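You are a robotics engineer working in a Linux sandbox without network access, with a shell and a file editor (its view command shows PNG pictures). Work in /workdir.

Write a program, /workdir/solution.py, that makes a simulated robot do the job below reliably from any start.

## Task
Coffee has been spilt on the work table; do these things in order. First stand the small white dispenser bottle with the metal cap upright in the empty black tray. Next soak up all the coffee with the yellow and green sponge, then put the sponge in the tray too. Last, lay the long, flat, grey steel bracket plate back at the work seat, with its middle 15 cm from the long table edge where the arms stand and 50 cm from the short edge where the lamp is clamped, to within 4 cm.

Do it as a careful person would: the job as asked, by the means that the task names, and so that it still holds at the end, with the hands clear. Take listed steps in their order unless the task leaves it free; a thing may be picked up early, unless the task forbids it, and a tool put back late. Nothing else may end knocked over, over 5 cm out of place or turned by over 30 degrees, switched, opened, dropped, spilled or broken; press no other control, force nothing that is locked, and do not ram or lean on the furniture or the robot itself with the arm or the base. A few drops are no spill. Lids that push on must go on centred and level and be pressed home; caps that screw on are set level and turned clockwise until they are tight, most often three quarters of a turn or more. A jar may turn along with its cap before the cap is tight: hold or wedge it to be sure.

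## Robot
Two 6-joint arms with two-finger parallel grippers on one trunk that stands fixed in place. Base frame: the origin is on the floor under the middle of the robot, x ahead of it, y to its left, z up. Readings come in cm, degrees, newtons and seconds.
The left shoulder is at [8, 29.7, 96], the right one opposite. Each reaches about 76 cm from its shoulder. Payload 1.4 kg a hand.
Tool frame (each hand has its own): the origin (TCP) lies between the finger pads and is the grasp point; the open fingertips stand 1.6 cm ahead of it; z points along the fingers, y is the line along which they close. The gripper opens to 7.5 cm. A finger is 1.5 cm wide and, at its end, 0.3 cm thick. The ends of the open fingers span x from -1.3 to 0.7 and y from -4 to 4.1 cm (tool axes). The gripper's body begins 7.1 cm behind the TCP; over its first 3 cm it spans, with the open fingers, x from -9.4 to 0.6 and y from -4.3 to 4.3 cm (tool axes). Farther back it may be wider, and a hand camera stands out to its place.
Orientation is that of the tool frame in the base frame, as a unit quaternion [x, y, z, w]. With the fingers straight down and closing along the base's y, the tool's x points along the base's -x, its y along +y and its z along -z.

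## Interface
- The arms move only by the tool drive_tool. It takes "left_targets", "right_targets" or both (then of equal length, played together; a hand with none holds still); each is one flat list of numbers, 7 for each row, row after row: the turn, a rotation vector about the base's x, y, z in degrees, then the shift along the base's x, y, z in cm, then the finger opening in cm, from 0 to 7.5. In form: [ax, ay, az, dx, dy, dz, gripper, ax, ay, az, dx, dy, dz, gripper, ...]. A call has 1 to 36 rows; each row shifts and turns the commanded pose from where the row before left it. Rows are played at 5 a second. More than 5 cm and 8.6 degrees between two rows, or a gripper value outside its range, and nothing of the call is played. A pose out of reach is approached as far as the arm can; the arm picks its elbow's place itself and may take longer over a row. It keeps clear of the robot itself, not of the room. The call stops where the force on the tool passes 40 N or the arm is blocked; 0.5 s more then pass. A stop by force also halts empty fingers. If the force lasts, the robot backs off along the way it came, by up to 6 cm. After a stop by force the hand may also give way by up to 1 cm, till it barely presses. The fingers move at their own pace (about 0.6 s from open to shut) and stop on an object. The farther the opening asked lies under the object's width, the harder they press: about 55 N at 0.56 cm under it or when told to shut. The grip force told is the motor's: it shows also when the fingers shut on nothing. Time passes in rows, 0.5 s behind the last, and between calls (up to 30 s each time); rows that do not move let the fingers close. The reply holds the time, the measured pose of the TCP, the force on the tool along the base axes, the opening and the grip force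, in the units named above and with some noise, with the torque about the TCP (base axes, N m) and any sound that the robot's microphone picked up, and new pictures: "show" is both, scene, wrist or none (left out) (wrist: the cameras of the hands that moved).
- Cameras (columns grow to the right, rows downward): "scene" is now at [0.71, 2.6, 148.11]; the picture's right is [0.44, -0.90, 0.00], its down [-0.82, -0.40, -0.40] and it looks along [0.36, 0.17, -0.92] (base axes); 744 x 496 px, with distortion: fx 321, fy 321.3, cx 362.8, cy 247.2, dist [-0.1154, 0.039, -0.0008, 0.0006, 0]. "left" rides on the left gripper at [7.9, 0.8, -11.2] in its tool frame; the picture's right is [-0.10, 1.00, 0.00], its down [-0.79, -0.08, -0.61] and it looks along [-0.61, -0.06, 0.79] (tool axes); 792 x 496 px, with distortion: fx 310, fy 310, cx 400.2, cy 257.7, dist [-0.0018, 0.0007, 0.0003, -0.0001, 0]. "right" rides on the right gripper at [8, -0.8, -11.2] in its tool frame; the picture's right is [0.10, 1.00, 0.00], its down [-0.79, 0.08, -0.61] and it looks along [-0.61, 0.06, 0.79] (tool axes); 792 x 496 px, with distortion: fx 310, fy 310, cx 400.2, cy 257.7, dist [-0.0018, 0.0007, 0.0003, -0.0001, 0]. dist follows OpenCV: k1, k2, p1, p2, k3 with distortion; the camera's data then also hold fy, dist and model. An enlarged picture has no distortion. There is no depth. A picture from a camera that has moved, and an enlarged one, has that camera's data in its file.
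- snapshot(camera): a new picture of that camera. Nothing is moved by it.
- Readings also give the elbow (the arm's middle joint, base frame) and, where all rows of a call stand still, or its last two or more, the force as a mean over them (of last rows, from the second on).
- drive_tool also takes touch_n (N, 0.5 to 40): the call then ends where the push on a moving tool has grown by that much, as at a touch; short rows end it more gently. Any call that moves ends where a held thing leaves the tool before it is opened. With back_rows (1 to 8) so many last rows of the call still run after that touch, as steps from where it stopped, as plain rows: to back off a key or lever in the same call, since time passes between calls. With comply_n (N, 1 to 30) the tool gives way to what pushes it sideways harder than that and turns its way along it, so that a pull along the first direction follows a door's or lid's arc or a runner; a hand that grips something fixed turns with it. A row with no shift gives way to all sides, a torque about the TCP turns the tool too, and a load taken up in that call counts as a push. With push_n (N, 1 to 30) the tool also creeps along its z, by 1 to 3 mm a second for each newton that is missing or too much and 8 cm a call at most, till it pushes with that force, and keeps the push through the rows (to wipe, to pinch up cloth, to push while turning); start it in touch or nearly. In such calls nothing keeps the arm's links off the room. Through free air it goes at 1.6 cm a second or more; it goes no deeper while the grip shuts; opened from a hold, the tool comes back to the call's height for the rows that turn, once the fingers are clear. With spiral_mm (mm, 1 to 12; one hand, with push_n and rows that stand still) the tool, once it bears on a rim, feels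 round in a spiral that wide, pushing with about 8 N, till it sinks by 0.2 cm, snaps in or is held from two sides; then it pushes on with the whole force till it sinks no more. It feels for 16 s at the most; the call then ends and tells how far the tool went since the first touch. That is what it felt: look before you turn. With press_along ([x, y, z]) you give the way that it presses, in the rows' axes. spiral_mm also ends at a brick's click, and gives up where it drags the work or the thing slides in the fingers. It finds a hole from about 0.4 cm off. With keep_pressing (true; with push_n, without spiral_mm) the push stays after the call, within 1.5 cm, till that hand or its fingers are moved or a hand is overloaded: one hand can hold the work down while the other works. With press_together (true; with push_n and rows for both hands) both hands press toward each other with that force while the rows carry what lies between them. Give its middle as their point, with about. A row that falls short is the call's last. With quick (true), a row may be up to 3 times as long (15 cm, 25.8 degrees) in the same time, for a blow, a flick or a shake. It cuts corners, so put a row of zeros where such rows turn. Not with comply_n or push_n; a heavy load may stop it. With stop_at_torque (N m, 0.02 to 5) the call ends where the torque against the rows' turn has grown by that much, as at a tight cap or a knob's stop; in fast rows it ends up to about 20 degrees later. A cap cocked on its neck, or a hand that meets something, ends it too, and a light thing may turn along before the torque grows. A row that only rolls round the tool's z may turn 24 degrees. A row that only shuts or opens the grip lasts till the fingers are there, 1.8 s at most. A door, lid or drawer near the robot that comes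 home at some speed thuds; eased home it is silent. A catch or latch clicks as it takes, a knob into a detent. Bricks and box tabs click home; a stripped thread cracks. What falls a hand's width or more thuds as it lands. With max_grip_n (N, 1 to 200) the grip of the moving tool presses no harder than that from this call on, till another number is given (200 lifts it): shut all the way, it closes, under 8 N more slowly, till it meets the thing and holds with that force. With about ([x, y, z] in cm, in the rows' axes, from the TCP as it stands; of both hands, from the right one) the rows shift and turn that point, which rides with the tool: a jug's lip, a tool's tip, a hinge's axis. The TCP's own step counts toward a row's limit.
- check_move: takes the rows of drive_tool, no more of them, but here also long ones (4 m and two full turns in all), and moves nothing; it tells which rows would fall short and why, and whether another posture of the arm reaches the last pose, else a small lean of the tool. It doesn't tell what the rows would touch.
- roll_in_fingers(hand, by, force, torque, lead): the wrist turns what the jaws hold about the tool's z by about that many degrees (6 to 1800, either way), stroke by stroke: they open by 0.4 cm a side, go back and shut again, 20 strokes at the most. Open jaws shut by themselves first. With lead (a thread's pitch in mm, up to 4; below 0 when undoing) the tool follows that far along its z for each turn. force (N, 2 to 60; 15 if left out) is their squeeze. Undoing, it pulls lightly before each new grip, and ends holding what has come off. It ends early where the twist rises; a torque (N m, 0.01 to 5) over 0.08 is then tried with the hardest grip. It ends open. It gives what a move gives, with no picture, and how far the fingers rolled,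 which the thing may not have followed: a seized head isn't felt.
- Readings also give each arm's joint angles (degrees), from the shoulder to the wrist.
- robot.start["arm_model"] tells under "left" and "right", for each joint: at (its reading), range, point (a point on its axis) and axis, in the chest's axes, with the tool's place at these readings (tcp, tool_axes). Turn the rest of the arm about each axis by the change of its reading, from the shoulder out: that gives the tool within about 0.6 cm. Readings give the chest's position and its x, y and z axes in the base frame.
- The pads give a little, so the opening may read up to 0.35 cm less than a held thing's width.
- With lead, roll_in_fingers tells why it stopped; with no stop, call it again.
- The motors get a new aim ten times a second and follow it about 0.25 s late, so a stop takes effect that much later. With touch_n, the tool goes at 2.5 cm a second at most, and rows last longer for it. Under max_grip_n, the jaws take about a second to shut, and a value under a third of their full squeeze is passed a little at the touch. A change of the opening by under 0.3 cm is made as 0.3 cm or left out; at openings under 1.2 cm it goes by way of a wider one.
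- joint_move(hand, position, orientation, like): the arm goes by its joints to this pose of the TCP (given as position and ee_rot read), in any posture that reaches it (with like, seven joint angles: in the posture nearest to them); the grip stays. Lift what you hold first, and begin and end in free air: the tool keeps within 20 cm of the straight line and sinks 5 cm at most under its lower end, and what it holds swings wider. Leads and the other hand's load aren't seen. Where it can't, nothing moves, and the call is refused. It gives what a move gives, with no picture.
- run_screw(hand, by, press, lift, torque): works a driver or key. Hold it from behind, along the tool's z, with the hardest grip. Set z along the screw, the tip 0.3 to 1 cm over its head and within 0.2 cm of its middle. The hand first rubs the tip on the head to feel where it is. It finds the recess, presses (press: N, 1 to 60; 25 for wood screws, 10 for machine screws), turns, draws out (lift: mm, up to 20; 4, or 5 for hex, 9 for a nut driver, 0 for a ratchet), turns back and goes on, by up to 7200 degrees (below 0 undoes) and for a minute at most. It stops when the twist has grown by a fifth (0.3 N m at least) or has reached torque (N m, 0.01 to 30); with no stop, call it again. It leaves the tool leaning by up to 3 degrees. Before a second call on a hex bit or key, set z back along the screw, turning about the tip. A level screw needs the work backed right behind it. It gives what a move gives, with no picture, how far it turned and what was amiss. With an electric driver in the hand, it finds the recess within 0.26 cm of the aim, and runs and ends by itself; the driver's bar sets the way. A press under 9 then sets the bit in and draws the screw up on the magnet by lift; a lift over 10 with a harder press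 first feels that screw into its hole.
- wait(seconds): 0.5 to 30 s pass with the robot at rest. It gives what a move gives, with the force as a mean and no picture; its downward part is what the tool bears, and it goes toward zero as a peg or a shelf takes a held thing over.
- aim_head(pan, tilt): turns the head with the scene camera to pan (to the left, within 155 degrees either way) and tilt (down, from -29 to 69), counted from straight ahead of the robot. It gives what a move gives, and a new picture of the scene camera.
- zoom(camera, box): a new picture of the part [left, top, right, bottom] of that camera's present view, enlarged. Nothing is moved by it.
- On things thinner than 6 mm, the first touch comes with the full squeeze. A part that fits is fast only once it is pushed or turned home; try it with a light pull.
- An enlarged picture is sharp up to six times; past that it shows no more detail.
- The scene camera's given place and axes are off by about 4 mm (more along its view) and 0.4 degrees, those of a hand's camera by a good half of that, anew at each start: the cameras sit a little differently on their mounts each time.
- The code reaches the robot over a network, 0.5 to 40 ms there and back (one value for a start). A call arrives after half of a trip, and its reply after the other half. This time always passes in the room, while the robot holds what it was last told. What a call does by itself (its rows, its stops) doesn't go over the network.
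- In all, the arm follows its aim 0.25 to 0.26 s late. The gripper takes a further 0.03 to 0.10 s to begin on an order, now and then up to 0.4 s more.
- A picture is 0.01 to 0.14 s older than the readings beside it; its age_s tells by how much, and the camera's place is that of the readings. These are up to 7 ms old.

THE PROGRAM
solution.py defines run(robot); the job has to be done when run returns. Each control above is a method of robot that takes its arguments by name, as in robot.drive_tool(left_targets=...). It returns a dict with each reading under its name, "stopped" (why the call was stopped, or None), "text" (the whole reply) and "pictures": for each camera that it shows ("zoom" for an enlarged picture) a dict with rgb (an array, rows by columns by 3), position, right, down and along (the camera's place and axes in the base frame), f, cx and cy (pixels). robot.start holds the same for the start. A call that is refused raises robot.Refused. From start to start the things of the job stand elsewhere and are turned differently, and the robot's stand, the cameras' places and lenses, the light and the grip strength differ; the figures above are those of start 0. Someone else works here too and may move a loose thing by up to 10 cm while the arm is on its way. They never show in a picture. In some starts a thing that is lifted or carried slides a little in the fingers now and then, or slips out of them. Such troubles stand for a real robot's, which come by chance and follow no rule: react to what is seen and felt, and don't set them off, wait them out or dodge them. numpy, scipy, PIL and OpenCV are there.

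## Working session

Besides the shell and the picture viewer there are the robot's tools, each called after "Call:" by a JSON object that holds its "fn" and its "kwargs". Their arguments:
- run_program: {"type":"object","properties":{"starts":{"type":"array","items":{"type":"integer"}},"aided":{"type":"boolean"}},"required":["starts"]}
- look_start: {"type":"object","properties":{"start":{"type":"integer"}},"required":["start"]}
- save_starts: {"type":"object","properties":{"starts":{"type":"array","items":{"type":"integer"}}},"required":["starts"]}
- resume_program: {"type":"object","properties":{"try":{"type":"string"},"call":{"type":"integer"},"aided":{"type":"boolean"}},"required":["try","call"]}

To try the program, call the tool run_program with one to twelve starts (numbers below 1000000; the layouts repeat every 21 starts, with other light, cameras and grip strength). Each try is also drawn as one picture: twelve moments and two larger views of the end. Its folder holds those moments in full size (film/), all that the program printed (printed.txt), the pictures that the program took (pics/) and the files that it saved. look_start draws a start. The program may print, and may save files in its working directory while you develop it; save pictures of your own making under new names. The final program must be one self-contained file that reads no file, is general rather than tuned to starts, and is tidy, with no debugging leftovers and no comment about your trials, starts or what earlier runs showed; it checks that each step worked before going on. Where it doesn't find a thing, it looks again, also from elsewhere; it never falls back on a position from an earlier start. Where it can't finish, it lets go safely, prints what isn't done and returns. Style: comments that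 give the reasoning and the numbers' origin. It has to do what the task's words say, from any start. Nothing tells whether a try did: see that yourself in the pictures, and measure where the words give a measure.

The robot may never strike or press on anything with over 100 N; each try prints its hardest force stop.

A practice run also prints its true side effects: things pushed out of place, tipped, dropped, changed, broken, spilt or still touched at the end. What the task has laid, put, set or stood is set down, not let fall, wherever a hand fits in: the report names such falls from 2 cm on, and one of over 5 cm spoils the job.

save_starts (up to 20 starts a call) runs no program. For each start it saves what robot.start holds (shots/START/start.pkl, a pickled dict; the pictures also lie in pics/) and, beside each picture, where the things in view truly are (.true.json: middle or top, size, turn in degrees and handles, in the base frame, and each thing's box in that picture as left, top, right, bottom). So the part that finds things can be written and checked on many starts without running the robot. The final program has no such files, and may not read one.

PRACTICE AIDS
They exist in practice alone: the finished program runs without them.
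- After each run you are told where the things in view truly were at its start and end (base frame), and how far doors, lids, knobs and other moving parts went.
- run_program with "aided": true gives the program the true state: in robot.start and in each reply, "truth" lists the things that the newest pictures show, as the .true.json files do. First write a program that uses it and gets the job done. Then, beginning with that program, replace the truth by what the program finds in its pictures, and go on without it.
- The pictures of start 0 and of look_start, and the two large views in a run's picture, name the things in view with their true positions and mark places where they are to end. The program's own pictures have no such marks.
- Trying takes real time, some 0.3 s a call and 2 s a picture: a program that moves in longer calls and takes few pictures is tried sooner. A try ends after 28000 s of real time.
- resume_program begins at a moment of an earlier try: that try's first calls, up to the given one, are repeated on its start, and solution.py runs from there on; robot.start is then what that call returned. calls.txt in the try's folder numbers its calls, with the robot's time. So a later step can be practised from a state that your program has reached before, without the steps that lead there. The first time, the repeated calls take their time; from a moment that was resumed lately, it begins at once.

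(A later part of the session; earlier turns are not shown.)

```bash
cd /workdir && cat src/p1_head.py src/p2_vision.py
```

```text
"""Clear up spilt coffee: bottle into the tray, wipe, sponge into the tray, bracket to the seat.

The scene camera finds the things on the table. The hands are truly several degrees off their
readings, so each hand measures a thing again with its own camera before it grips; that gives the
thing's pose in the frame of the readings, in which the grip is then exact.
Lengths are in cm and angles in degrees. A pose is a 4 x 4 matrix in the base frame.
"""
import copy
import functools
import itertools
import re

import cv2
import numpy as np
from scipy import ndimage, optimize, spatial
from scipy.spatial.transform import Rotation

TABLE = 75.0                 # height of the table top
SEAT = (15.0, 50.0)          # the task's distances from the near edge and from the lamp's edge

# Sizes of the things (length, width, height). A thing's frame lies in the middle of its underside.
BOTTLE = (5.6, 5.6, 9.2)
SPONGE = (9.5, 6.5, 3.2)
BRACKET = (15.4, 3.9, 0.3)
TRAY = (24.0, 17.0, 2.2)
TRAY_WALL, TRAY_FLOOR = 0.8, 0.4
LAMP_FOOT = (10.0, 12.0, 3.6)        # with the switch on it; the pole stands in its middle
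POLE_RADIUS = 1.1
OPEN, FINGERTIP = 7.5, 1.6           # the widest opening, and how far the tips stand ahead of the TCP
SIZES = {"bottle": BOTTLE, "sponge": SPONGE, "bracket": BRACKET, "tray": TRAY, "lamp": LAMP_FOOT}
LOG = print

# The eleven black holes in the bracket's top, measured in enlarged pictures.
HOLES = np.array([
    [-5.213, -0.324], [-3.301, -0.344], [-1.418, -0.361], [0.444, -0.378], [2.275, -0.395],
    [4.081, -0.411], [5.864, -0.430], [-1.993, 0.803], [-0.037, 0.804], [1.895, 0.808],
    [3.794, 0.809]])
HOLES = np.c_[HOLES, np.full(len(HOLES), BRACKET[2])]


class Upset(Exception):
    """Something did not go as planned; the step is begun again."""


class Loosened(Upset):
    """The robot has stopped because it felt the held thing leave."""


class Failed(Exception):
    """A step cannot be done."""


# ------------------------------------------------------------------------------------ geometry

def shift(x=0.0, y=0.0, z=0.0):
    pose = np.eye(4)
    pose[:3, 3] = x, y, z
    return pose


def turn(x=0.0, y=0.0, z=0.0):
    """The turn by this rotation vector."""
    pose = np.eye(4)
    pose[:3, :3] = Rotation.from_rotvec([x, y, z], degrees=True).as_matrix()
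    return pose


def standing(x, y, yaw, z=TABLE):
    return shift(x, y, z) @ turn(z=yaw)


def inverse(pose):
    return np.linalg.inv(pose)


def apply(pose, points):
    return np.asarray(points, float) @ pose[:3, :3].T + pose[:3, 3]


def yaw_of(pose):
    return np.degrees(np.arctan2(pose[1, 0], pose[0, 0]))


def difference(a, b):
    """The step from pose a to pose b as a row gives it: rotation vector, then shift."""
    spin = Rotation.from_matrix(b[:3, :3] @ a[:3, :3].T).as_rotvec(degrees=True)
    return np.r_[spin, b[:3, 3] - a[:3, 3]]


def stepped(pose, step):
    """The pose turned about its own origin and shifted; the reverse of difference()."""
    result = turn(*step[:3]) @ pose
    result[:3, 3] = pose[:3, 3] + step[3:]
    return result


def apart(a, b):
    """The distance of two poses, seen from above."""
    return np.hypot(*(a[:2, 3] - b[:2, 3]))


def grid(*axes):
    return np.array(list(itertools.product(*axes)), float)


def skin(size):
    """Points all over a box of this size, about 2 cm apart."""
    return grid(*(np.linspace(0, side, int(side / 2) + 2) for side in size)) - [size[0] / 2, size[1] / 2, 0]


def block(length, width, bottom, top, corner, edge=0.0):
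    """Points whose convex hull is a block with rounded corners and rounded top and bottom edges."""
    angles = np.radians(np.arange(0, 360, 15) + 7.5)
    around = np.c_[np.cos(angles), np.sin(angles)]
    core = np.sign(around) * [length / 2 - corner, width / 2 - corner]
    rings = []
    for slope in np.radians([0, 45, 90] if edge else [0]):
        ring = core + around * (corner - edge * (1 - np.cos(slope)))
        for z in (bottom + edge * (1 - np.sin(slope)), top - edge * (1 - np.sin(slope))):
            rings.append(np.c_[ring, np.full(len(ring), z)])
    return np.vstack(rings)


def cylinder(radius, bottom, top):
    return block(2 * radius, 2 * radius, bottom, top, radius)


# Shapes as the cameras see them: convex parts, each of which hides the outlines of the later ones.
BOTTLE_SHAPE = [cylinder(2.55, 8.95, 9.2), block(5.6, 5.6, 0.0, 7.4, 0.7, 0.6)]
SPONGE_SHAPE = [block(9.5, 6.5, 2.6, 3.2, 0.9, 0.2)]          # the green layer alone
TRAY_SHAPE = [block(24.0, 17.0, 0.0, 2.2, 1.0)]
LAMP_SHAPE = [cylinder(POLE_RADIUS, 3.0, 45.0), block(10.0, 12.0, 0.0, 3.0, 0.6, 0.5)]


# -------------------------------------------------------------------------------------- vision

def project(pic, points):
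    """The pixels at which a picture shows these points."""
    rays = np.asarray(points, float) - pic["position"]
    depth = np.maximum(rays @ pic["along"], 0.1)
    x, y = rays @ pic["right"] / depth, rays @ pic["down"] / depth
    k1, k2, p1, p2, k3 = pic.get("dist", np.zeros(5))
    r2 = np.minimum(x * x + y * y, 4.0)          # the lens formula holds only near the picture
    gain = 1 + r2 * (k1 + r2 * (k2 + r2 * k3))
    u = x * gain + 2 * p1 * x * y + p2 * (r2 + 2 * x * x)
    v = y * gain + 2 * p2 * x * y + p1 * (r2 + 2 * y * y)
    return np.stack([pic["cx"] + pic["f"] * u, pic["cy"] + pic.get("fy", pic["f"]) * v], -1)


def logs(rgb, blur=0.0):
    """Log colours, in which light, shade and colour cast are mere offsets (12 tames dark grain)."""
    rgb = rgb.astype(np.float32)
    return np.log((cv2.GaussianBlur(rgb, (0, 0), blur) if blur else rgb) + 12)


def greenness(colour):
    return colour[..., 1] - np.maximum(colour[..., 0], colour[..., 2])


DROP_CELL = 0.15          # drops are searched on a grid this fine


def coffee_brown(colour):
    """Whether a colour, relative to the table's, is that of coffee.

    Coffee is 0.6 to 1.1 more red than blue, the table's old stain 0.35 at most. Yellow is nearly
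    as green as it is red.
    """
    red, green, blue = np.moveaxis(colour, -1, 0)
    return (red - blue > 0.45) & (red - green > 0.25 * (red - blue)) & (green - blue > 0.15)


class TopView:
    """The level plane at height z, seen from straight above. Rows go along x, columns along y."""

    def __init__(self, pic, area, cell, z=TABLE):
        self.cell = cell
        self.x, self.y = np.arange(*area[:2], cell), np.arange(*area[2:], cell)
        self.xy = np.stack(np.meshgrid(self.x, self.y, indexing="ij"), -1)
        uv = project(pic, np.dstack([self.xy, np.full(self.xy.shape[:2], z)])).astype(np.float32)
        height, width = pic["rgb"].shape[:2]
        self.seen = ((uv >= 0) & (uv <= [width - 1, height - 1])).all(-1)
        pixels = np.median(np.linalg.norm(np.diff(uv, axis=1), axis=-1))
        colour = cv2.remap(logs(pic["rgb"], max(0.6, 0.4 * pixels)), uv[..., 0], uv[..., 1],
                           cv2.INTER_LINEAR, borderMode=cv2.BORDER_REPLICATE)
        # The bare table is the brighter half of the view; colours are given relative to it.
        light = colour.mean(-1)
        bare = self.seen & (light >= np.median(light[self.seen] if self.seen.any() else light))
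        self.colour = colour - (np.median(colour[bare], axis=0) if bare.any() else 0)
        self.light = self.colour.mean(-1)

    def matches(self, value, size, rim, yaws, count=1, hollow=False):
        """The places (x, y, yaw, contrast) where a rectangle's value stands out most from its rim."""
        reach = int((np.hypot(*size) / 2 + 1.5 * rim) / self.cell) + 1
        u, v = np.mgrid[-reach:reach + 1, -reach:reach + 1] * self.cell
        value = np.where(self.seen, value, 0).astype(np.float32)
        scores = []
        for yaw in np.radians(yaws):
            along = np.abs(u * np.cos(yaw) + v * np.sin(yaw)) - size[0] / 2
            across = np.abs(v * np.cos(yaw) - u * np.sin(yaw)) - size[1] / 2
            out = np.maximum(along, across)
            inner = (out < 0) & (out > (-rim if hollow else -np.inf))
            outer = (out > 0.3 * rim) & (out < 1.3 * rim)
            # Each half of the rim counts alone, so that a mere edge of something is no match.
            side = v * np.cos(yaw) - u * np.sin(yaw) > 0
            scores.append(np.minimum(*[
                cv2.filter2D(value, -1, np.float32(inner / inner.sum() - half / half.sum()))
                for half in (outer & side, outer & ~side)]))
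        best, which = np.max(scores, axis=0), np.argmax(scores, axis=0)
        found = []
        for _ in range(count):
            at = np.unravel_index(best.argmax(), best.shape)
            found.append((*self.xy[at], yaws[which[at]], best[at]))
            best[np.linalg.norm(self.xy - self.xy[at], axis=-1) < size[0] / 2] = -np.inf
        return found


def straight_edge(view, axis, outward):
    """Where the table ends across this axis: the line with the greatest fall of light.

    Returns two points of the line and the fall. The better half of the line counts, since
    things and arms hide parts of it.
    """
    light = np.moveaxis(np.where(view.seen, view.light, np.nan), axis, 0)
    across, along = (view.x, view.y) if axis == 0 else (view.y, view.x)
    gap = int(round(0.6 / view.cell))
    fall = np.zeros_like(light)
    fall[gap:-gap] = np.nan_to_num(outward * (light[:-2 * gap] - light[2 * gap:]))
    best = (-np.inf, None)
    for slope in np.tan(np.radians(np.arange(-3, 3.1, 0.5))):
        lean = slope * (along - along.mean())
        rows = np.arange(len(across))[:, None] + lean / view.cell
        lines = ndimage.map_coordinates(fall, [rows, np.indices(rows.shape)[1]], order=1)
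        lines = np.sort(np.minimum(lines, 0.6), axis=1)[:, len(along) // 2:].mean(1)
        near = np.maximum(lines - 0.8 * lines.max(), 0) * (abs(across - across[lines.argmax()]) < 1.5)
        if lines.max() > max(best[0], 0):
            ends = np.c_[np.average(across, weights=near) + lean[[0, -1]], along[[0, -1]]]
            best = (lines.max(), ends if axis == 0 else ends[:, ::-1])
    return best[1], best[0]


class Edges:
    """For eight directions, each pixel's distance to the nearest edge that runs that way."""

    def __init__(self, pic, image, least, hidden=None):
        self.pic = pic
        image = np.atleast_3d(image).astype(np.float32)
        gx, gy = (np.atleast_3d(cv2.Sobel(image, cv2.CV_32F, *order, scale=1 / 8))
                  for order in ((1, 0), (0, 1)))
        strongest = (gx * gx + gy * gy).argmax(-1)[..., None]
        gx, gy = (np.take_along_axis(g, strongest, -1)[..., 0] for g in (gx, gy))
        least = max(least, 2.5 * np.median(np.hypot(gx, gy)))          # above the grain
        scaled = [np.int16(np.clip(g * 100 / least, -20000, 20000)) for g in (gx, gy)]
        edge = cv2.Canny(*scaled, 100, 170, L2gradient=True) > 0
        self.open = np.ones(edge.shape, bool) if hidden is None else ~hidden
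        self.open[[0, -1]] = self.open[:, [0, -1]] = False
        way = np.arctan2(gx, -gy) * 8 / np.pi
        self.distance = np.array([
            cv2.distanceTransform(np.uint8(~(edge & self.open & (abs((way - k + 4) % 8 - 4) < 0.95))),
                                  cv2.DIST_L2, 5) for k in range(8)]).clip(0, 50)

    def pixels(self, points):
        uv = np.round(project(self.pic, points)).astype(int)
        return uv[..., 1].clip(0, self.open.shape[0] - 1), uv[..., 0].clip(0, self.open.shape[1] - 1)

    def outline(self, shape, pose):
        """Points of the shape's outline from this camera, and the way it runs at each."""
        points, ways, hulls = [], [], []
        for part in shape:
            uv = project(self.pic, apply(pose, part)).astype(np.float32)
            ring = cv2.convexHull(uv, returnPoints=False)[:, 0]
            ring = np.r_[ring, ring[0]]
            sides = np.diff(uv[ring], axis=0)
            run = np.r_[0, np.cumsum(np.linalg.norm(sides, axis=1))]
            stops = np.linspace(0, run[-1], 120 if part is shape[-1] else 60, endpoint=False)
            samples = np.c_[tuple(np.interp(stops, run, part[ring, k]) for k in range(3))]
            sides = sides[np.searchsorted(run, stops, "right") - 1]
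            free = [all(cv2.pointPolygonTest(hull, tuple(p), True) < -2 for hull in hulls)
                    for p in project(self.pic, apply(pose, samples))]
            points.append(samples[free])
            ways.append(np.round(np.arctan2(sides[free, 1], sides[free, 0]) * 8 / np.pi).astype(int) % 8)
            hulls.append(uv[ring])
        return np.vstack(points), np.concatenate(ways)

    def fit(self, shape, guesses, offsets, spread):
        """The pose near one of the guesses at which the shape's outline lies best on the edges.

        Each guess is tried at all offsets; the best few are refined, within the spread (degrees,
        then cm) that is likely. Returns the pose and the share of the outline that is confirmed.
        """
        pixel = np.linalg.norm(guesses[0][:3, 3] - self.pic["position"]) / self.pic["f"]
        loose, tight = max(0.25 / pixel, 2.0), max(0.08 / pixel, 1.5)
        tried = []
        for guess in guesses:
            points, ways = self.outline(shape, guess)
            rows, cols = self.pixels(apply(guess, points) + offsets[:, None])
            near = np.exp(-0.5 * (self.distance[ways, rows, cols] / loose) ** 2)
            score = np.where(self.open[rows, cols], near, 0.3).mean(1)
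            tried.append((score.max(), shift(*offsets[score.argmax()]) @ guess))
        tried.sort(key=lambda entry: -entry[0])
        return max((self.refine(shape, pose, spread, loose, tight) for _, pose in tried[:4]),
                   key=lambda entry: entry[1])

    def refine(self, shape, start, spread, loose, tight):
        def gaps(step):
            uv = project(self.pic, apply(stepped(start, step * spread), points))
            return ndimage.map_coordinates(self.distance, [ways, uv[:, 1], uv[:, 0]], order=1, cval=50)

        def cost(step, scale):
            return -np.exp(-0.5 * (gaps(step) / scale) ** 2).sum() + 0.5 * step @ step

        step = np.zeros(6)
        for scale in (loose, tight):
            pose = stepped(start, step * spread)
            points, ways = self.outline(shape, pose)
            shown = self.open[self.pixels(apply(pose, points))]
            points, ways = points[shown], ways[shown]
            if shown.mean() < 0.15:
                return start, 0.0
            step = optimize.minimize(cost, step, (scale,), "L-BFGS-B",
                                     options={"eps": 0.01, "maxiter": 30}).x
        return stepped(start, step * spread), np.exp(-0.5 * (gaps(step) / tight) ** 2).mean()


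def light_edges(pic, hidden=None):
    """Edges down to 0.6 % a pixel, as those of a white thing on the white table are."""
    return Edges(pic, logs(pic["rgb"], 1.2), 0.006, hidden)


def green_edges(pic, hidden=None):
    """The border of what is green. Without the colour cast, the sponge's top has 0.13 even in shade."""
    rgb = pic["rgb"].astype(np.float32)
    grey = rgb[(rgb.max(-1) < 1.4 * rgb.min(-1)) & (rgb.max(-1) < 250)]
    cast = grey.mean(0) / grey.mean() if len(grey) else 1.0
    green = greenness(logs(rgb / cast, 1.0)) > 0.09
    return Edges(pic, cv2.GaussianBlur(np.float32(green), (0, 0), 1.5), 0.08, hidden)


def dark_edges(pic, hidden=None):
    """The border of what is far darker than the table."""
    light = logs(pic["rgb"], 0.8).mean(-1)
    dark = light < np.percentile(light, 70) - 0.75
    return Edges(pic, cv2.GaussianBlur(np.float32(dark), (0, 0), 1.5), 0.08, hidden)


def dark_spots(pic, place, radius):
    """Small black spots round a place: their pixels, and where they lie at the bracket's height."""
    size = 0.075 * pic["f"] / np.linalg.norm(place - pic["position"])          # a hole is 0.22 wide
    light = logs(pic["rgb"]).mean(-1)
    fine = cv2.GaussianBlur(light, (0, 0), max(0.7, 0.7 * size))
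    width = 2 * int(2.5 * size + 2) + 1
    depth = cv2.morphologyEx(fine, cv2.MORPH_BLACKHAT,
                             cv2.getStructuringElement(cv2.MORPH_ELLIPSE, (width, width)))
    rows, cols = np.nonzero((depth == cv2.dilate(depth, np.ones((width, width)))) & (depth > 0.13))
    half, spots = width // 2, []
    for row, col in zip(rows, cols):
        patch = depth[max(row - half, 0):row + half + 1, max(col - half, 0):col + half + 1]
        if patch.shape != (width, width):
            continue
        weight = np.maximum(patch - 0.5 * depth[row, col], 0)
        if not (weight[[0, -1]].any() or weight[:, [0, -1]].any()):          # a dot and no line
            down, right = ndimage.center_of_mass(weight)
            spots.append((col + right - half, row + down - half, depth[row, col]))
    uv = np.array(sorted(spots, key=lambda spot: -spot[2])).reshape(-1, 3)[:, :2]
    rays = (pic["along"] + np.outer(uv[:, 0] - pic["cx"], pic["right"]) / pic["f"]
            + np.outer(uv[:, 1] - pic["cy"], pic["down"]) / pic["f"])
    run = (place[2] + BRACKET[2] - pic["position"][2]) / np.minimum(rays[:, 2], -0.01)
    xy = (pic["position"] + rays * run[:, None])[:, :2]
    near = np.linalg.norm(xy - place[:2], axis=1) < radius
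    return uv[near][:40], xy[near][:40]


def fit_holes(pic, place, radius, spread):
    """The bracket's pose from its holes in an enlarged picture, or None. Nine must be seen."""
    uv, xy = dark_spots(pic, place, radius)
    spots, holes = xy @ [1, 1j], HOLES[:, :2] @ [1, 1j]
    # Take each two spots for two holes of the long row and count the other holes that then fit.
    tried = []
    for (a, b), (i, j) in itertools.product(itertools.permutations(spots, 2), ((0, 5), (1, 6), (1, 4))):
        factor = (b - a) / (holes[j] - holes[i])
        if 0.75 < abs(factor) < 1.3:
            gaps = abs((a + factor * (holes - holes[i]))[:, None] - spots)
            tried.append((np.maximum(1 - (gaps.min(1) / 0.5) ** 2, 0).sum(), a - factor * holes[i],
                          factor, gaps))
    if not tried:
        return None
    _, middle, factor, gaps = max(tried, key=lambda entry: entry[0])
    start = standing(middle.real, middle.imag, np.angle(factor, deg=True), place[2])
    pairs = np.nonzero(gaps.min(1) < 0.45)[0]
    seen = uv[gaps.argmin(1)]

    def misses(step):
        pixels = project(pic, apply(stepped(start, step * spread), HOLES[pairs])) - seen[pairs]
        return np.r_[pixels.ravel() / 0.3, step]          # a spot's middle is good to 0.3 pixels

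    while len(pairs) >= 9:
        step = optimize.least_squares(misses, np.zeros(6)).x
        errors = 0.3 * np.linalg.norm(misses(step)[:-6].reshape(-1, 2), axis=1)
        if errors.max() < 1.5:
            return stepped(start, step * spread)
        pairs = np.delete(pairs, errors.argmax())
    return None


def covered(pic, parts):
    """The pixels that these convex clouds of points cover."""
    mask = np.zeros(pic["rgb"].shape[:2], np.uint8)
    for points in parts:
        cv2.fillConvexPoly(mask, cv2.convexHull(np.int32(project(pic, points))), 1)
    return mask > 0


def behind_gripper(pic, tool, opening):
    """The pixels of a hand's picture that its own fingers and their rail hide."""
    finger = np.vstack([grid([-1.3, 0.9], [-0.2, 0.6], [1.8]), grid([-4, 1.2], [-0.3, 2.5], [-5, -7.5])])
    finger[:, 1] += opening / 2
    rail = grid([-4, 1.0], [-5, 5], [-5.3, -9.5])
    return covered(pic, [apply(tool, part) for part in (finger, finger * [1, -1, 1], rail)])


def fingertip_offset(pic, tool, opening):
    """How far along the tool's y the picture shows the fingertips beside their true place, or None."""
    light, offsets, found = logs(pic["rgb"], 1.0).mean(-1), np.arange(-0.8, 0.8, 0.02), []
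    for side in (-1, 1):
        uv = project(pic, apply(tool, grid(np.linspace(-0.7, 0.1, 9), side * opening / 2 + offsets, [FINGERTIP])))
        across = ndimage.map_coordinates(light, uv.T[::-1], order=1, mode="nearest").reshape(9, -1).mean(0)
        fall = -side * ndimage.gaussian_filter1d(across, 2, order=1)
        if fall.max() > 0.05:          # a black finger against the table gives about 0.15
            found.append(offsets[fall.argmax()])
    return np.mean(found) if len(found) == 2 and np.ptp(found) < 0.35 else None


class View:
    """What one camera sees from where it now is; area is the part of the table to search."""

    def __init__(self, robot, camera, pic, area):
        self.robot, self.camera, self.pic, self.area = robot, camera, pic, area
        # How far a thing may seem turned and shifted; the hands' cameras are off by degrees.
        self.spread = np.array([0.3, 0.3, 4, 0.5, 0.5, 0.2] if camera == "scene" else [3, 3, 4, 1, 1, 0.7])

    def enlarged(self, points):
        uv, size = project(self.pic, points).reshape(-1, 2), np.array(self.pic["rgb"].shape[1::-1])
        low = np.clip(uv.min(0), 0, size - 40)
        box = [int(side) for side in (*low, *np.clip(uv.max(0), low + 40, size))]
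        return self.robot.zoom(camera=self.camera, box=box)["pictures"]["zoom"]

    def close_up(self, name, pose, margin, *more):
        length, width, height = SIZES[name]
        return self.enlarged(np.vstack([apply(pose, skin((length + 2 * margin, width + 2 * margin, height))), *more]))

    def overview(self):
        return self.enlarged(grid(self.area[:2], self.area[2:], [TABLE, TABLE + 9]))

    def from_above(self, height=0.0):
        return TopView(self.overview, self.area, 0.25, TABLE + height)

    def confirm(self, name, pic, guess, turns, reach, hidden=None):
        """The thing's pose near the guess, if the picture bears it out; else None."""
        if name == "bracket":
            return fit_holes(pic, guess[:3, 3], 9 + reach, self.spread * [1, 1, 1, 2, 2, 2])
        shape, edges, least = {"bottle": (BOTTLE_SHAPE, light_edges, 0.6), "sponge": (SPONGE_SHAPE, green_edges, 0.6),
                               "tray": (TRAY_SHAPE, dark_edges, 0.45)}[name]
        steps = np.arange(-reach, reach + 0.01, 0.25)
        heights = [0] if self.camera == "scene" else [-0.6, 0, 0.6]
        pose, support = edges(pic, hidden).fit(shape, [guess @ turn(z=by) for by in turns],
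                                               grid(steps, steps, heights), self.spread)
        LOG("  fit", name, self.camera, round(support, 2))
        return pose if support > least else None

    def tray(self):
        """A black rim."""
        top = self.from_above(TRAY[2])
        for x, y, yaw, _ in top.matches(np.clip(-top.light, 0, 1.2), TRAY[:2], 0.8, range(0, 180, 3), 2, True):
            yield self.confirm("tray", self.overview, standing(x, y, yaw), (-2, 0, 2), 1)

    def sponge(self):
        """A green rectangle."""
        top = self.from_above(SPONGE[2])
        for x, y, yaw, _ in top.matches(np.clip(greenness(top.colour), 0, 0.3), SPONGE[:2], 1, range(0, 180, 10), 2):
            guess = standing(x, y, yaw)
            yield self.confirm("sponge", self.close_up("sponge", guess, 4), guess, (-5, 0, 5), 1)

    def bottle(self):
        """A pale blue disc at the cap's height, with the white body's outline under it."""
        top = self.from_above(BOTTLE[2])
        pale = (np.ptp(top.colour, axis=-1) < 0.4) & (top.light > -0.8)
        blue = np.clip(top.colour[..., 1:].min(-1) - top.colour[..., 0], 0, 0.2)
        for x, y, _, _ in top.matches(np.where(pale, blue, 0), (3.4, 3.4), 1.3, (0, 45), 4):
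            guess = standing(x, y, 0)
            yield self.confirm("bottle", self.close_up("bottle", guess, 5), guess, range(0, 90, 6), 1.5)

    def bracket(self):
        """A bar a little bluer than the table, with the bracket's pattern of holes."""
        top = self.from_above()
        pale = ndimage.binary_erosion((np.ptp(top.colour, axis=-1) < 0.25) & (top.light > -0.6), iterations=2)
        blue = np.clip(top.colour[..., 2] - top.colour[..., 0], -0.03, 0.08)
        for x, y, yaw, _ in top.matches(np.where(pale, blue, 0), (13, 3.2), 1, range(0, 180, 6), 6):
            guess = standing(x, y, yaw)
            yield self.confirm("bracket", self.close_up("bracket", guess, 4), guess, (), 3)

    def lamp(self):
        """A pole on a foot, somewhere along the right edge; the foot's middle is 3 cm from the edge."""
        guesses = [standing(x, self.area[2] + 3, 0) for x in np.arange(*self.area[:2], 4)]
        offsets = grid(np.arange(-2, 2, 0.25), np.arange(-2, 2, 0.25), [0])
        pose, support = light_edges(self.overview).fit(LAMP_SHAPE, guesses, offsets, self.spread / [1, 1, 4, 1, 1, 1])
        LOG("  fit lamp", round(support, 2))
        yield pose if support > 0.35 else None

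    def puddle(self):
        """The points of the largest brown patch and of the drops round it."""
        top = self.from_above()
        brown = top.seen & coffee_brown(top.colour)
        patches, count = ndimage.label(brown)
        if count:
            largest = patches == 1 + np.bincount(patches.ravel())[1:].argmax()
            if largest.sum() * top.cell ** 2 > 10:          # cm², more than a tool's handle
                spots = top.xy[brown & (ndimage.distance_transform_edt(~largest) * top.cell < 4)]
                yield np.c_[spots, np.full(len(spots), TABLE)]

    def drops(self, spill):
        """The brown points within 2.5 cm of where the spill was."""
        low, high = spill.min(0) - 4, spill.max(0) + 4
        area = (low[0], high[0], low[1], high[1])
        top = TopView(self.enlarged(grid(area[:2], area[2:], [TABLE])), area, DROP_CELL)
        spots = top.xy[top.seen & coffee_brown(top.colour)]
        spots = np.c_[spots, np.full(len(spots), TABLE)]
        LOG("tint", np.percentile(top.colour[..., 0] - top.colour[..., 2], [50, 97, 99.5, 100]).round(2))
        return spots[spatial.KDTree(spill).query(spots)[0] < 2.5]
```

```bash
cd /workdir && cat src/p3_arm.py src/p4_plan.py
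```

```text
# ---------------------------------------------------------------------------------------- arms

# The arms' build, from the robot's arm model. Each turns about an upright axis through its base.
BASES = {"left": np.array([6.0, 30.0, 96.0]), "right": np.array([6.0, -30.0, 96.0])}
UPPER_ARM, FOREARM, FOREARM_BEND, WRIST_LINK = 26.4, 25.22, 13.75, 7.4
WRIST = np.array([-4.4, 0.0, -16.63])          # where the last two axes meet, in the tool frame
# Ranges of shoulder, elbow and the wrist's pitch, yaw and roll; the elbow is kept well bent.
JOINT_RANGES = np.array([[-88, 118], [25, 175], [-88, 88], [-88, 88], [-118, 118]])
# The robot's own plate, 7 over the table, and the arms' feet on it, with the room it keeps from itself.
STAND, FOOT_RADIUS = (standing(-3, 0, 0, 72), (40, 90, 10.5)), 6.5


def pointing(yaw=0.0, tilt=0.0):
    """The turn of a hand whose fingers point down, tilted up toward the heading yaw."""
    return turn(z=yaw) @ turn(y=180 - tilt)


def outstretched(hand, heading, reach, tilt=0.0, z=95.0):
    """A pose well above the table, straight out from the arm's base."""
    return standing(*BASES[hand][:2], heading, z) @ shift(reach) @ pointing(0, tilt)


# Where the hands wait, out of the scene camera's way.
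PARKED = {"right": outstretched("right", -50, 21), "left": outstretched("left", 47, 42, 10)}


def posture(hand, poses):
    """For each pose: the degrees left to the nearest joint limit, and the elbow's and wrist's places."""
    ahead, up = poses[:, :3, 2], np.array([0.0, 0.0, 1.0])
    wrist = poses[:, :3, 3] + poses[:, :3, :3] @ WRIST
    out = (wrist - BASES[hand]) * [1, 1, 0]
    out /= np.linalg.norm(out, axis=1, keepdims=True)
    side = np.cross(up, out)

    def leaning(angle):
        return np.sin(angle)[:, None] * out + np.cos(angle)[:, None] * up

    pitch = np.arctan2((ahead * out).sum(1), ahead[:, 2])
    shoulder, knuckle = BASES[hand] + 2 * out, wrist - WRIST_LINK * leaning(pitch)
    far, high = ((knuckle - shoulder) * out).sum(1), (knuckle - shoulder)[:, 2]
    bend = np.arccos(np.clip((far ** 2 + high ** 2 - UPPER_ARM ** 2 - FOREARM ** 2)
                             / (2 * UPPER_ARM * FOREARM), -1, 1))
    lean = np.arctan2(far, high) - np.arctan2(FOREARM * np.sin(bend), UPPER_ARM + FOREARM * np.cos(bend))
    unrolled, rolled = np.cross(side, leaning(pitch)), poses[:, :3, 0]
    roll = np.arctan2((np.cross(unrolled, rolled) * ahead).sum(1), (unrolled * rolled).sum(1))
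    angles = np.degrees(np.c_[lean, bend, pitch - lean - bend, np.arcsin((ahead * side).sum(1)), roll])
    angles = (angles + [0, FOREARM_BEND, -FOREARM_BEND, 0, 0] + 180) % 360 - 180
    slack = np.minimum(angles - JOINT_RANGES[:, 0], JOINT_RANGES[:, 1] - angles).min(1)
    return slack, shoulder + UPPER_ARM * leaning(lean), knuckle


def arm_balls(hand, poses, opening):
    """Balls that cover the arm at each pose: their middles and radii.

    The first 16 are the hand, and of those the first 8 are the fingers.
    """
    finger = np.array([[-0.3, 0.0, 0.7, 0.9], [-0.8, 0.2, -1.5, 1.4], [-0.8, 0.7, -4.8, 1.9],
                       [-3.8, 0.3, -5.2, 2.0]]) + [0, opening / 2, 0, 0]
    balls = np.vstack([finger, finger * [1, -1, 1, 1],
                       grid([-2, -7], [-2.2, 2.2], [-9], [3]),                    # gripper's body
                       [[-4.4, 0, -13, 4], [-4.4, 0, -17.5, 4.5]],               # wrist
                       [[8.2, 0, -11.4, 3.2], [3.5, 0, -12.5, 2.5]]])           # camera and its boom
    middles = balls[:, :3] @ poses[:, :3, :3].transpose(0, 2, 1) + poses[:, None, :3, 3]
    _, elbow, knuckle = posture(hand, poses)
    links = [np.linspace(BASES[hand], elbow, 4, False, axis=1), np.linspace(elbow, knuckle, 6, axis=1)]
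    return np.concatenate([middles, *links], 1), np.r_[balls[:, 3], np.full(10, 5.0)]


def behind_arm(pic, hand, pose):
    """The pixels that the arm hides at this pose, with 1 cm to spare."""
    middles, radii = arm_balls(hand, pose[None], OPEN)
    around = np.radians(np.arange(0, 360, 30))
    ring = np.outer(np.cos(around), pic["right"]) + np.outer(np.sin(around), pic["down"])
    return covered(pic, [middle + (radius + 1) * ring for middle, radius in zip(middles[0], radii)])


def gaps_to(boxes, points):
    """Each point's distance to the nearest box, negative inside it. A box is a pose and a size."""
    gaps = np.full(points.shape[:-1], np.inf)
    for pose, size in boxes:
        out = abs(apply(inverse(pose @ shift(z=size[2] / 2)), points)) - np.divide(size, 2)
        gaps = np.minimum(gaps, np.linalg.norm(np.maximum(out, 0), axis=-1) + np.minimum(out.max(-1), 0))
    return gaps


def room(hand, poses, opening, boxes, load=None):
    """The room in cm that the arm has at each pose; 3 degrees to a joint's limit count as 1 cm.

    The load is points in the tool frame. It and the fingers may touch the table.
    """
    poses = np.asarray(poses)
    middles, radii = arm_balls(hand, poses, opening)
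    limits = [posture(hand, poses)[0] / 3, (gaps_to([STAND, *boxes], middles) - radii).min(1),
              (middles[:, 8:, 2] - radii[8:]).min(1) - TABLE,
              (np.linalg.norm((middles - BASES[hand])[:, :16, :2], axis=-1) - radii[:16]).min(1) - FOOT_RADIUS]
    if load is not None:
        points = load @ poses[:, :3, :3].transpose(0, 2, 1) + poses[:, None, :3, 3]
        limits.append(gaps_to([STAND, *boxes], points).min(1))
    return np.min(limits, axis=0)


def length(a, b):
    """How far pose b is from pose a; 2.5 degrees count as 1 cm."""
    step = difference(a, b)
    return max(np.linalg.norm(step[:3]) / 2.5, np.linalg.norm(step[3:]))


def line(a, b, count):
    """So many poses on the straight way from a to b."""
    steps = np.outer(np.linspace(0, 1, count), difference(a, b))
    poses = np.tile(a, (count, 1, 1))
    poses[:, :3, :3] = Rotation.from_rotvec(steps[:, :3], degrees=True).as_matrix() @ a[:3, :3]
    poses[:, :3, 3] += steps[:, 3:]
    return poses


def route(start, goal, vias, room_at):
    """A short way from start to goal over two of the vias at most, or None."""
    # Keep 3 cm of room, or less where the way begins or ends in a tighter place.
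    at_start, at_goal = room_at([start, goal])

    def free(a, b, wanted):
        poses = line(a, b, int(length(a, b) / 1.5) + 2)
        need = np.min([np.full(len(poses), wanted),
                       *(has - 0.3 + 0.1 * np.linalg.norm(poses[:, :3, 3] - end[:3, 3], axis=1)
                         for has, end in ((at_start, start), (at_goal, goal)))], axis=0)
        return (room_at(poses) >= need).all()

    for wanted in (3.0, 1.5, 0.7):
        if free(start, goal, wanted):
            return [goal]
        usable = [via for via, has in zip(vias, room_at(vias)) if has >= wanted]
        outward = [(length(start, via), via) for via in usable if free(start, via, wanted)]
        inward = [(length(via, goal), via) for via in usable if free(via, goal, wanted)]
        ways = sorted(((first + length(a, b) + last, a, b) for (first, a), (last, b)
                       in itertools.product(outward, inward)), key=lambda way: way[0])
        for _, a, b in ways[:300]:
            if free(a, b, wanted):
                return [a, b, goal]
    return None


class Arm:
    """One arm. pose is where it reads to be, goal where it should be."""

    def __init__(self, robot, hand):
        self.robot, self.hand, self.opening = robot, hand, OPEN
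        self.read(robot.start)
        self.goal, self.first_pose = self.pose, self.pose
        self.offsets = []          # how far its camera has shown the fingertips beside their place

    def read(self, reply):
        self.pose = shift(*reply[self.hand + "_position"])
        self.pose[:3, :3] = Rotation.from_quat(reply[self.hand + "_ee_rot"]).as_matrix()
        self.width, self.squeeze = reply[self.hand + "_width"], reply[self.hand + "_gripper_force"]
        self.force = reply[self.hand + "_force"]

    def camera(self):
        """The data of the hand's camera where it now is."""
        pic, moved = dict(self.robot.start["pictures"][self.hand]), self.pose @ inverse(self.first_pose)
        pic.update({axis: moved[:3, :3] @ pic[axis] for axis in ("right", "down", "along")})
        return {**pic, "position": apply(moved, pic["position"])}

    def play(self, steps, **options):
        for first in range(0, len(steps), 36):
            rows = steps[first:first + 36]
            targets = [float(number) for step in rows for number in (*step, self.opening)]
            reply = self.robot.drive_tool(**{self.hand + "_targets": targets}, **options)
            self.read(reply)
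            if reply["stopped"]:
                self.goal = self.pose          # a stop leaves the command where the tool is
                raise (Loosened if "left the tool" in reply["stopped"] else Upset)(reply["stopped"])
            short = re.search(r"out of reach.*?row (\d+)", reply["text"])          # such a row ends the call
            self.goal = functools.reduce(stepped, rows[:int(short[1]) - 1] if short else rows, self.goal)
            if short:
                break

    def move(self, *path, pace=1.5, within=4.0):
        """Goes straight from pose to pose, by pace cm a row at most. Sag and friction leave it up to 2.5 cm off."""
        width = self.width
        for _ in range(4):
            steps = []
            for a, b in zip((self.goal, *path), path):
                count = int(length(a, b) / pace) + 1
                steps += [difference(a, b) / count] * count
            try:
                self.play(steps)
                break
            except Loosened:          # a soft thing that gives way can pass for one that has left
                if self.squeeze < 3 or self.width < width - 0.5:
                    raise
        if length(self.pose, path[-1]) > within:
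            raise Upset("the %s hand did not get to its goal" % self.hand)

    def glide(self, *path):
        """Like move(), but holds the height: on the way the soft joints would let it sink by 1.5 cm."""
        for end in path:
            for pose in line(self.goal, end, int(length(self.goal, end) / 3.5) + 2)[1:]:
                self.goal = shift(z=0.7 * (self.pose[2, 3] - self.goal[2, 3])) @ self.goal
                self.move(pose, pace=1.2)

    def settle(self, within=0.2):
        """Pushes the command on until sag and friction let the tool arrive."""
        goal = self.goal
        for _ in range(6):
            if length(self.pose, goal) < within:
                break
            self.goal = self.pose
            self.move(goal, pace=0.7)

    def lower(self):
        """Goes straight down by small steps until the hand, once under way, no longer follows.

        At first the joints' friction may hold it through 2 cm of command.
        """
        first = aim = self.goal
        top, still = self.pose[2, 3], 0
        while still < (1 if top - self.pose[2, 3] > 0.5 else 6) and first[2, 3] - aim[2, 3] < 10:
            height = self.pose[2, 3]
            self.goal = shift(z=aim[2, 3] - height) @ self.pose          # undoes any drift to the side
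            aim = shift(z=-0.4) @ aim
            self.move(aim)
            still = still + 1 if height - self.pose[2, 3] < 0.12 else 0

    def fingers(self, opening, force=200):
        self.opening = opening
        for _ in range(2):
            try:
                return self.play([np.zeros(6)] * 3, max_grip_n=force)
            except Loosened:          # whether it is so shows in the opening and the squeeze
                pass


# ------------------------------------------------------------------------------------ planning

LIFT = 4.2          # things are carried this high: 2 cm over the tray's rim, with little way to fall
HOVER = 9.0         # a grip begins and ends this far back along the fingers
BERTH = 1.2         # more room for the sliding sponge, since it would drag along what it brushes

# For each thing: the opening before the grip, the opening asked in the grip, and its force.
# The sponge is held by a fixed squeeze of 2.5 cm (about 9 N); shut on, it would pop out.
HOLD = {"bottle": (OPEN, 0.0, 35), "sponge": (OPEN, 4.0, 200), "bracket": (6.2, 0.0, 50)}


def grips(name):
    """The tool's poses in the thing's frame that grip it, each with a cost. Tilt is for reach."""
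    for tilt in range(0, 51, 5 if name == "bottle" else 10):
        tip = apply(pointing(0, tilt), [0.7, 0, FINGERTIP])          # the fingers' lowest corner
        if name == "bottle":          # by the body's flat sides, above its centre of mass
            for yaw, skew in itertools.product((0, 90, 180, 270), (0, -10, 10)):
                yield shift(z=5) @ pointing(yaw + skew, tilt), abs(tilt - 15) / 30 + abs(skew) / 12
        else:          # across the width; the tips just over the table, or on it for the thin plate
            place = shift(z=0.7 - tip[2]) if name == "sponge" else shift(-tip[0], 0, -tip[2])
            for yaw in (0, 180):
                yield turn(z=yaw) @ place @ pointing(0, tilt), tilt / 25


def worth(gap):
    """The merit of so much room. The first centimetre counts most, as that is what the arms are off by."""
    return 2 * np.log(np.clip(gap, 0.01, 3.5))


class Table:
    """What is known of the table and the things on it, and the plans that follow from it."""

    def __init__(self):
        self.near = self.right = None          # x of the edge by the arms, y of the edge by the lamp
        self.things = {}                       # the last seen pose of each thing
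        self.spill = None                      # the points of the table that the coffee covered

    @property
    def seat(self):
        return standing(self.near + SEAT[0], self.right + SEAT[1], 0)

    def in_place(self, name):
        if name == "bracket":          # of the 4 cm allowed, 1.5 are left for the camera's error
            return apart(self.things[name], self.seat) < 2.5
        points = apply(inverse(self.things["tray"]) @ self.things[name], skin(SIZES[name]))
        return (abs(points[:, :2]) < np.divide(TRAY[:2], 2) - TRAY_WALL / 2).all()

    def obstacles(self, but=None):
        boxes = [(pose, SIZES[name]) for name, pose in self.things.items() if name not in (but, "tray")]
        if "lamp" in self.things:
            boxes.append((self.things["lamp"], (2 * POLE_RADIUS, 2 * POLE_RADIUS, 60)))
        if "tray" in self.things:
            tray, (long, wide, high) = self.things["tray"], TRAY
            for side in (-0.5, 0.5):
                boxes += [(tray @ shift(x=side * (long - TRAY_WALL)), (TRAY_WALL, wide, high)),
                          (tray @ shift(y=side * (wide - TRAY_WALL)), (long, TRAY_WALL, high))]
        return boxes

    def room(self, hand, poses, name=None, grip=None, pad=0.0):
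        """The arm's room at these poses with the thing in this grip, if other things were so much wider.

        An empty hand keeps 3 cm over the table, where small tools lie about.
        """
        if name:
            boxes = [(pose, np.add(size, [2 * pad, 2 * pad, 0])) for pose, size in self.obstacles(name)]
            return room(hand, poses, SIZES[name][1], boxes, apply(inverse(grip), skin(SIZES[name])))
        return room(hand, poses, OPEN, [*self.obstacles(), (standing(60, 40, 0), (100, 200, 3.0))])

    def ease(self, hand, name, poses):
        """How well the open hand can come to these grips and leave them; minus infinity if it cannot."""
        ways = [poses, shift(z=LIFT) @ poses, poses @ shift(z=-HOVER / 2), poses @ shift(z=-HOVER)]
        slack = np.min([posture(hand, way)[0] for way in ways], axis=0)
        reached, has = slack > 2, np.zeros(len(poses))
        if reached.any():
            has[reached] = np.min([room(hand, way[reached], HOLD[name][0], self.obstacles(name))
                                   for way in ways], axis=0)
        return np.where(has > 0.4, worth(has) + np.minimum(slack, 30) / 30, -np.inf)

    def way(self, hand, start, goal, name=None, grip=None):
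        """The poses of a free way, or None. A load rises only where there is no other way."""
        if name:
            choices = [[stepped(pose, [0, 0, yaw, x, y, z]) for pose in line(start, goal, 4)
                        for x, y, yaw in grid([-8, -4, 0, 5], [-6, 0, 6], [-40, 0, 40])] for z in (0, 4)]
        else:
            choices = [[shift(*by) @ pose for pose in line(start, goal, 5)
                        for by in grid([-14, -7, 0, 7], [-7, 0, 7], [0, 7])]
                       + [outstretched(hand, heading, 21) for heading in range(-60, 61, 15)]]
        ways = (route(start, goal, vias, lambda poses: self.room(hand, poses, name, grip)) for vias in choices)
        return next(filter(None, ways), None)

    def places(self, name, poses, merits):
        """Of these places, those where the thing fits, with its room there added to their merit."""
        points = np.array([apply(pose, skin(SIZES[name])) for pose in poses])
        gaps = gaps_to([STAND, *self.obstacles(name)], points).min(1)
        return [(pose, merit + worth(gap)) for pose, merit, gap in zip(poses, merits, gaps) if gap > 0.7]

    def sponge_places(self):
        floor = self.things["tray"] @ shift(z=TRAY_FLOOR)
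        spots = grid(np.arange(-6, 6.1, 1), [-2.5, 0, 2.5], range(0, 360, 15))
        return self.places("sponge", [floor @ standing(*spot, 0) for spot in spots], np.zeros(len(spots)))

    def bottle_places(self):
        """The places at the tray's ends, each the better the more easily the sponge can go beside it."""
        places = []
        for x, y in grid([-6, 6], [-2.5, 0, 2.5]):
            spot = self.things["tray"] @ shift(x, y, TRAY_FLOOR)
            later = copy.copy(self)
            later.things = {**self.things, "bottle": spot}
            poses, merits = map(np.array, zip(*later.sponge_places()))
            outlook = max((merits + later.ease(hand, "sponge", poses @ grip)).max() - cost
                          for hand in BASES for grip, cost in list(grips("sponge"))[::2])
            poses = [spot @ turn(z=yaw) for yaw in range(0, 360, 15)]
            places += self.places("bottle", poses, [max(outlook, -40)] * len(poses))
        return places

    def bracket_places(self):
        spots = grid([-1.2, 0, 1.2], [-1.2, 0, 1.2], range(0, 360, 10))
        return self.places("bracket", [self.seat @ standing(*spot, 0) for spot in spots],
                           -np.hypot(spots[:, 0], spots[:, 1]))

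    def stops(self, name, aim):
        """Free places on the bare strip along the near edge; the nearer to the aim, the better."""
        poses = [standing(self.near + x, self.right + y, yaw)
                 for x, y, yaw in grid([12, 18, 24], range(20, 69, 6), range(0, 360, 30))]
        if name == "bottle":          # it is moved while the coffee is still there
            poses = [pose for pose in poses if np.linalg.norm(self.spill - pose[:3, 3], axis=1).min() > 7]
        return self.places(name, poses, [-20 - apart(pose, aim) / 10 for pose in poses])

    def destinations(self, name):
        """The places where the thing is to go. Far less wanted: stops on the way, to change the grip."""
        aim = self.seat if name == "bracket" else self.things["tray"]
        return getattr(self, name + "_places")() + self.stops(name, aim)

    def ranked(self, hand, name, start, grip, places):
        """The best few of the places that the hand reaches from start with this grip, with their merits."""
        if not places:
            return []
        poses, merits = map(np.array, zip(*places))
        merits = merits + self.ease(hand, name, poses @ grip)
        # The farther the thing has to be turned, the harder it is to find a way for it.
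        merits -= Rotation.from_matrix((poses @ grip)[:, :3, :3] @ start[:3, :3].T).magnitude() / 2
        return [(merits[k], poses[k]) for k in np.argsort(-merits)[:4] if merits[k] > -np.inf]

    def takes(self, name):
        """The hands and grips that can take the thing and bring it to its place, the best first."""
        thing, places, plans = self.things[name], self.destinations(name), []
        options, costs = map(np.array, zip(*grips(name)))
        for hand in BASES:
            merits = 1.5 * self.ease(hand, name, thing @ options) - costs
            plans += [(merits[k] + more, hand, options[k], place)
                      for k in np.argsort(-merits)[:20] if merits[k] > -np.inf
                      for more, place in self.ranked(hand, name, thing @ options[k], options[k], places)[:1]]
        for _, hand, grip, place in sorted(plans, key=lambda plan: -plan[0])[:12]:
            if (self.way(hand, PARKED[hand], thing @ grip @ shift(z=-HOVER))
                    and self.way(hand, shift(z=LIFT) @ thing @ grip, shift(z=LIFT) @ place @ grip, name, grip)):
                yield hand, grip

    def lanes_at(self, hand, grip, yaw):
        """The tool's way that sweeps the sponge, so turned, over the spill; and the share that it covers."""
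        spots = self.spill
        frame = standing(*spots.mean(0)[:2], yaw)
        across, along, _ = apply(inverse(frame), spots).T
        # The sponge goes broadside on and 2.2 cm past the rim; lanes overlap by 4 cm at least.
        half = max(np.ptp(across) / 2 - SPONGE[0] / 2 + 2.2, 0)
        middles = across.min() + np.ptp(across) / 2 + np.linspace(-half, half, int(np.ceil(half / 2.75)) + 1)
        way, swept = [], np.zeros(len(spots), bool)
        for number, middle in enumerate(middles):
            ends = along[abs(across - middle) < SPONGE[0] / 2]
            for stop in np.linspace(ends.min() - 1, ends.max() + 1, 9)[::(-1) ** number] if len(ends) else ():
                # Where the tray or the bracket is near, the lane swerves round it.
                sides = middle + np.array(sorted(np.arange(-3, 3.1, 0.5), key=abs))
                poses = [frame @ shift(side, stop) @ grip for side in sides]
                free = self.room(hand, poses, "sponge", grip, BERTH) > 1
                if free.any():
                    way.append(poses[free.argmax()])
                    swept |= ((abs(across - sides[free.argmax()]) < SPONGE[0] / 2 - 1)
                              & (abs(along - stop) < SPONGE[1] / 2 - 1))
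        return way, swept.mean()

    def lanes(self, hand, grip):
        """The best of these ways, and its share: one that covers all, is short and leaves room."""
        best = (-np.inf, None, 0.0)
        for yaw in range(0, 360, 15):
            way, share = self.lanes_at(hand, grip, yaw)
            links = np.array([pose for a, b in zip(way, way[1:]) for pose in line(a, b, 4)])
            rooms = self.room(hand, links, "sponge", grip, BERTH) if len(links) else np.zeros(1)
            if rooms.min() > 0.3:
                slack = min(posture(hand, links)[0].min(), 60)
                merit = 100 * share + worth(rooms).mean() + slack / 30 - len(way) / 9
                best = max(best, (merit, way, share), key=lambda plan: plan[0])
        return best[1:]

    def wiping_takes(self):
        """The best few takes of the sponge, first those with which it gets at most of the coffee."""
        takes = itertools.islice(self.takes("sponge"), 5)
        return iter(sorted(takes, key=lambda take: -round(20 * self.lanes(*take)[1])))

    def dab(self, hand, grip, spots, pad, yaw):
        """A short stroke that ends with the sponge on the spots, coming head-on to whatever is near them."""
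        steps = np.arange(-4.5, 4.6, 0.5)
        ends = np.array([standing(*(spots.mean(0)[:2] + [x, y]), yaw + by)
                         for x, y, by in grid(steps, steps, range(-90, 91, 15))])
        # How far the spots lie inside the sponge's rim, whose corners are rounded by 1 cm.
        out = abs((spots - ends[:, None, :3, 3]) @ ends[:, :3, :2]) - np.divide(SPONGE[:2], 2) + 1
        inside = (1 - np.linalg.norm(np.maximum(out, 0), axis=-1) - np.minimum(out.max(-1), 0)).min(1)
        has = self.room(hand, ends @ grip, "sponge", grip, pad)
        merits = np.minimum(np.minimum(inside, has), 2.2) + 0.02 * (inside + np.minimum(has, 3))
        if has.max() < 0.3:
            return None
        end = ends[np.where(has < 0.3, -np.inf, merits).argmax()] @ grip
        strokes = [line(shift(5 * np.cos(way), 5 * np.sin(way)) @ end, end, 4) for way in np.radians(range(0, 360, 20))]
        return list(max(strokes, key=lambda poses: worth(self.room(hand, poses, "sponge", grip, pad)).sum()))
```

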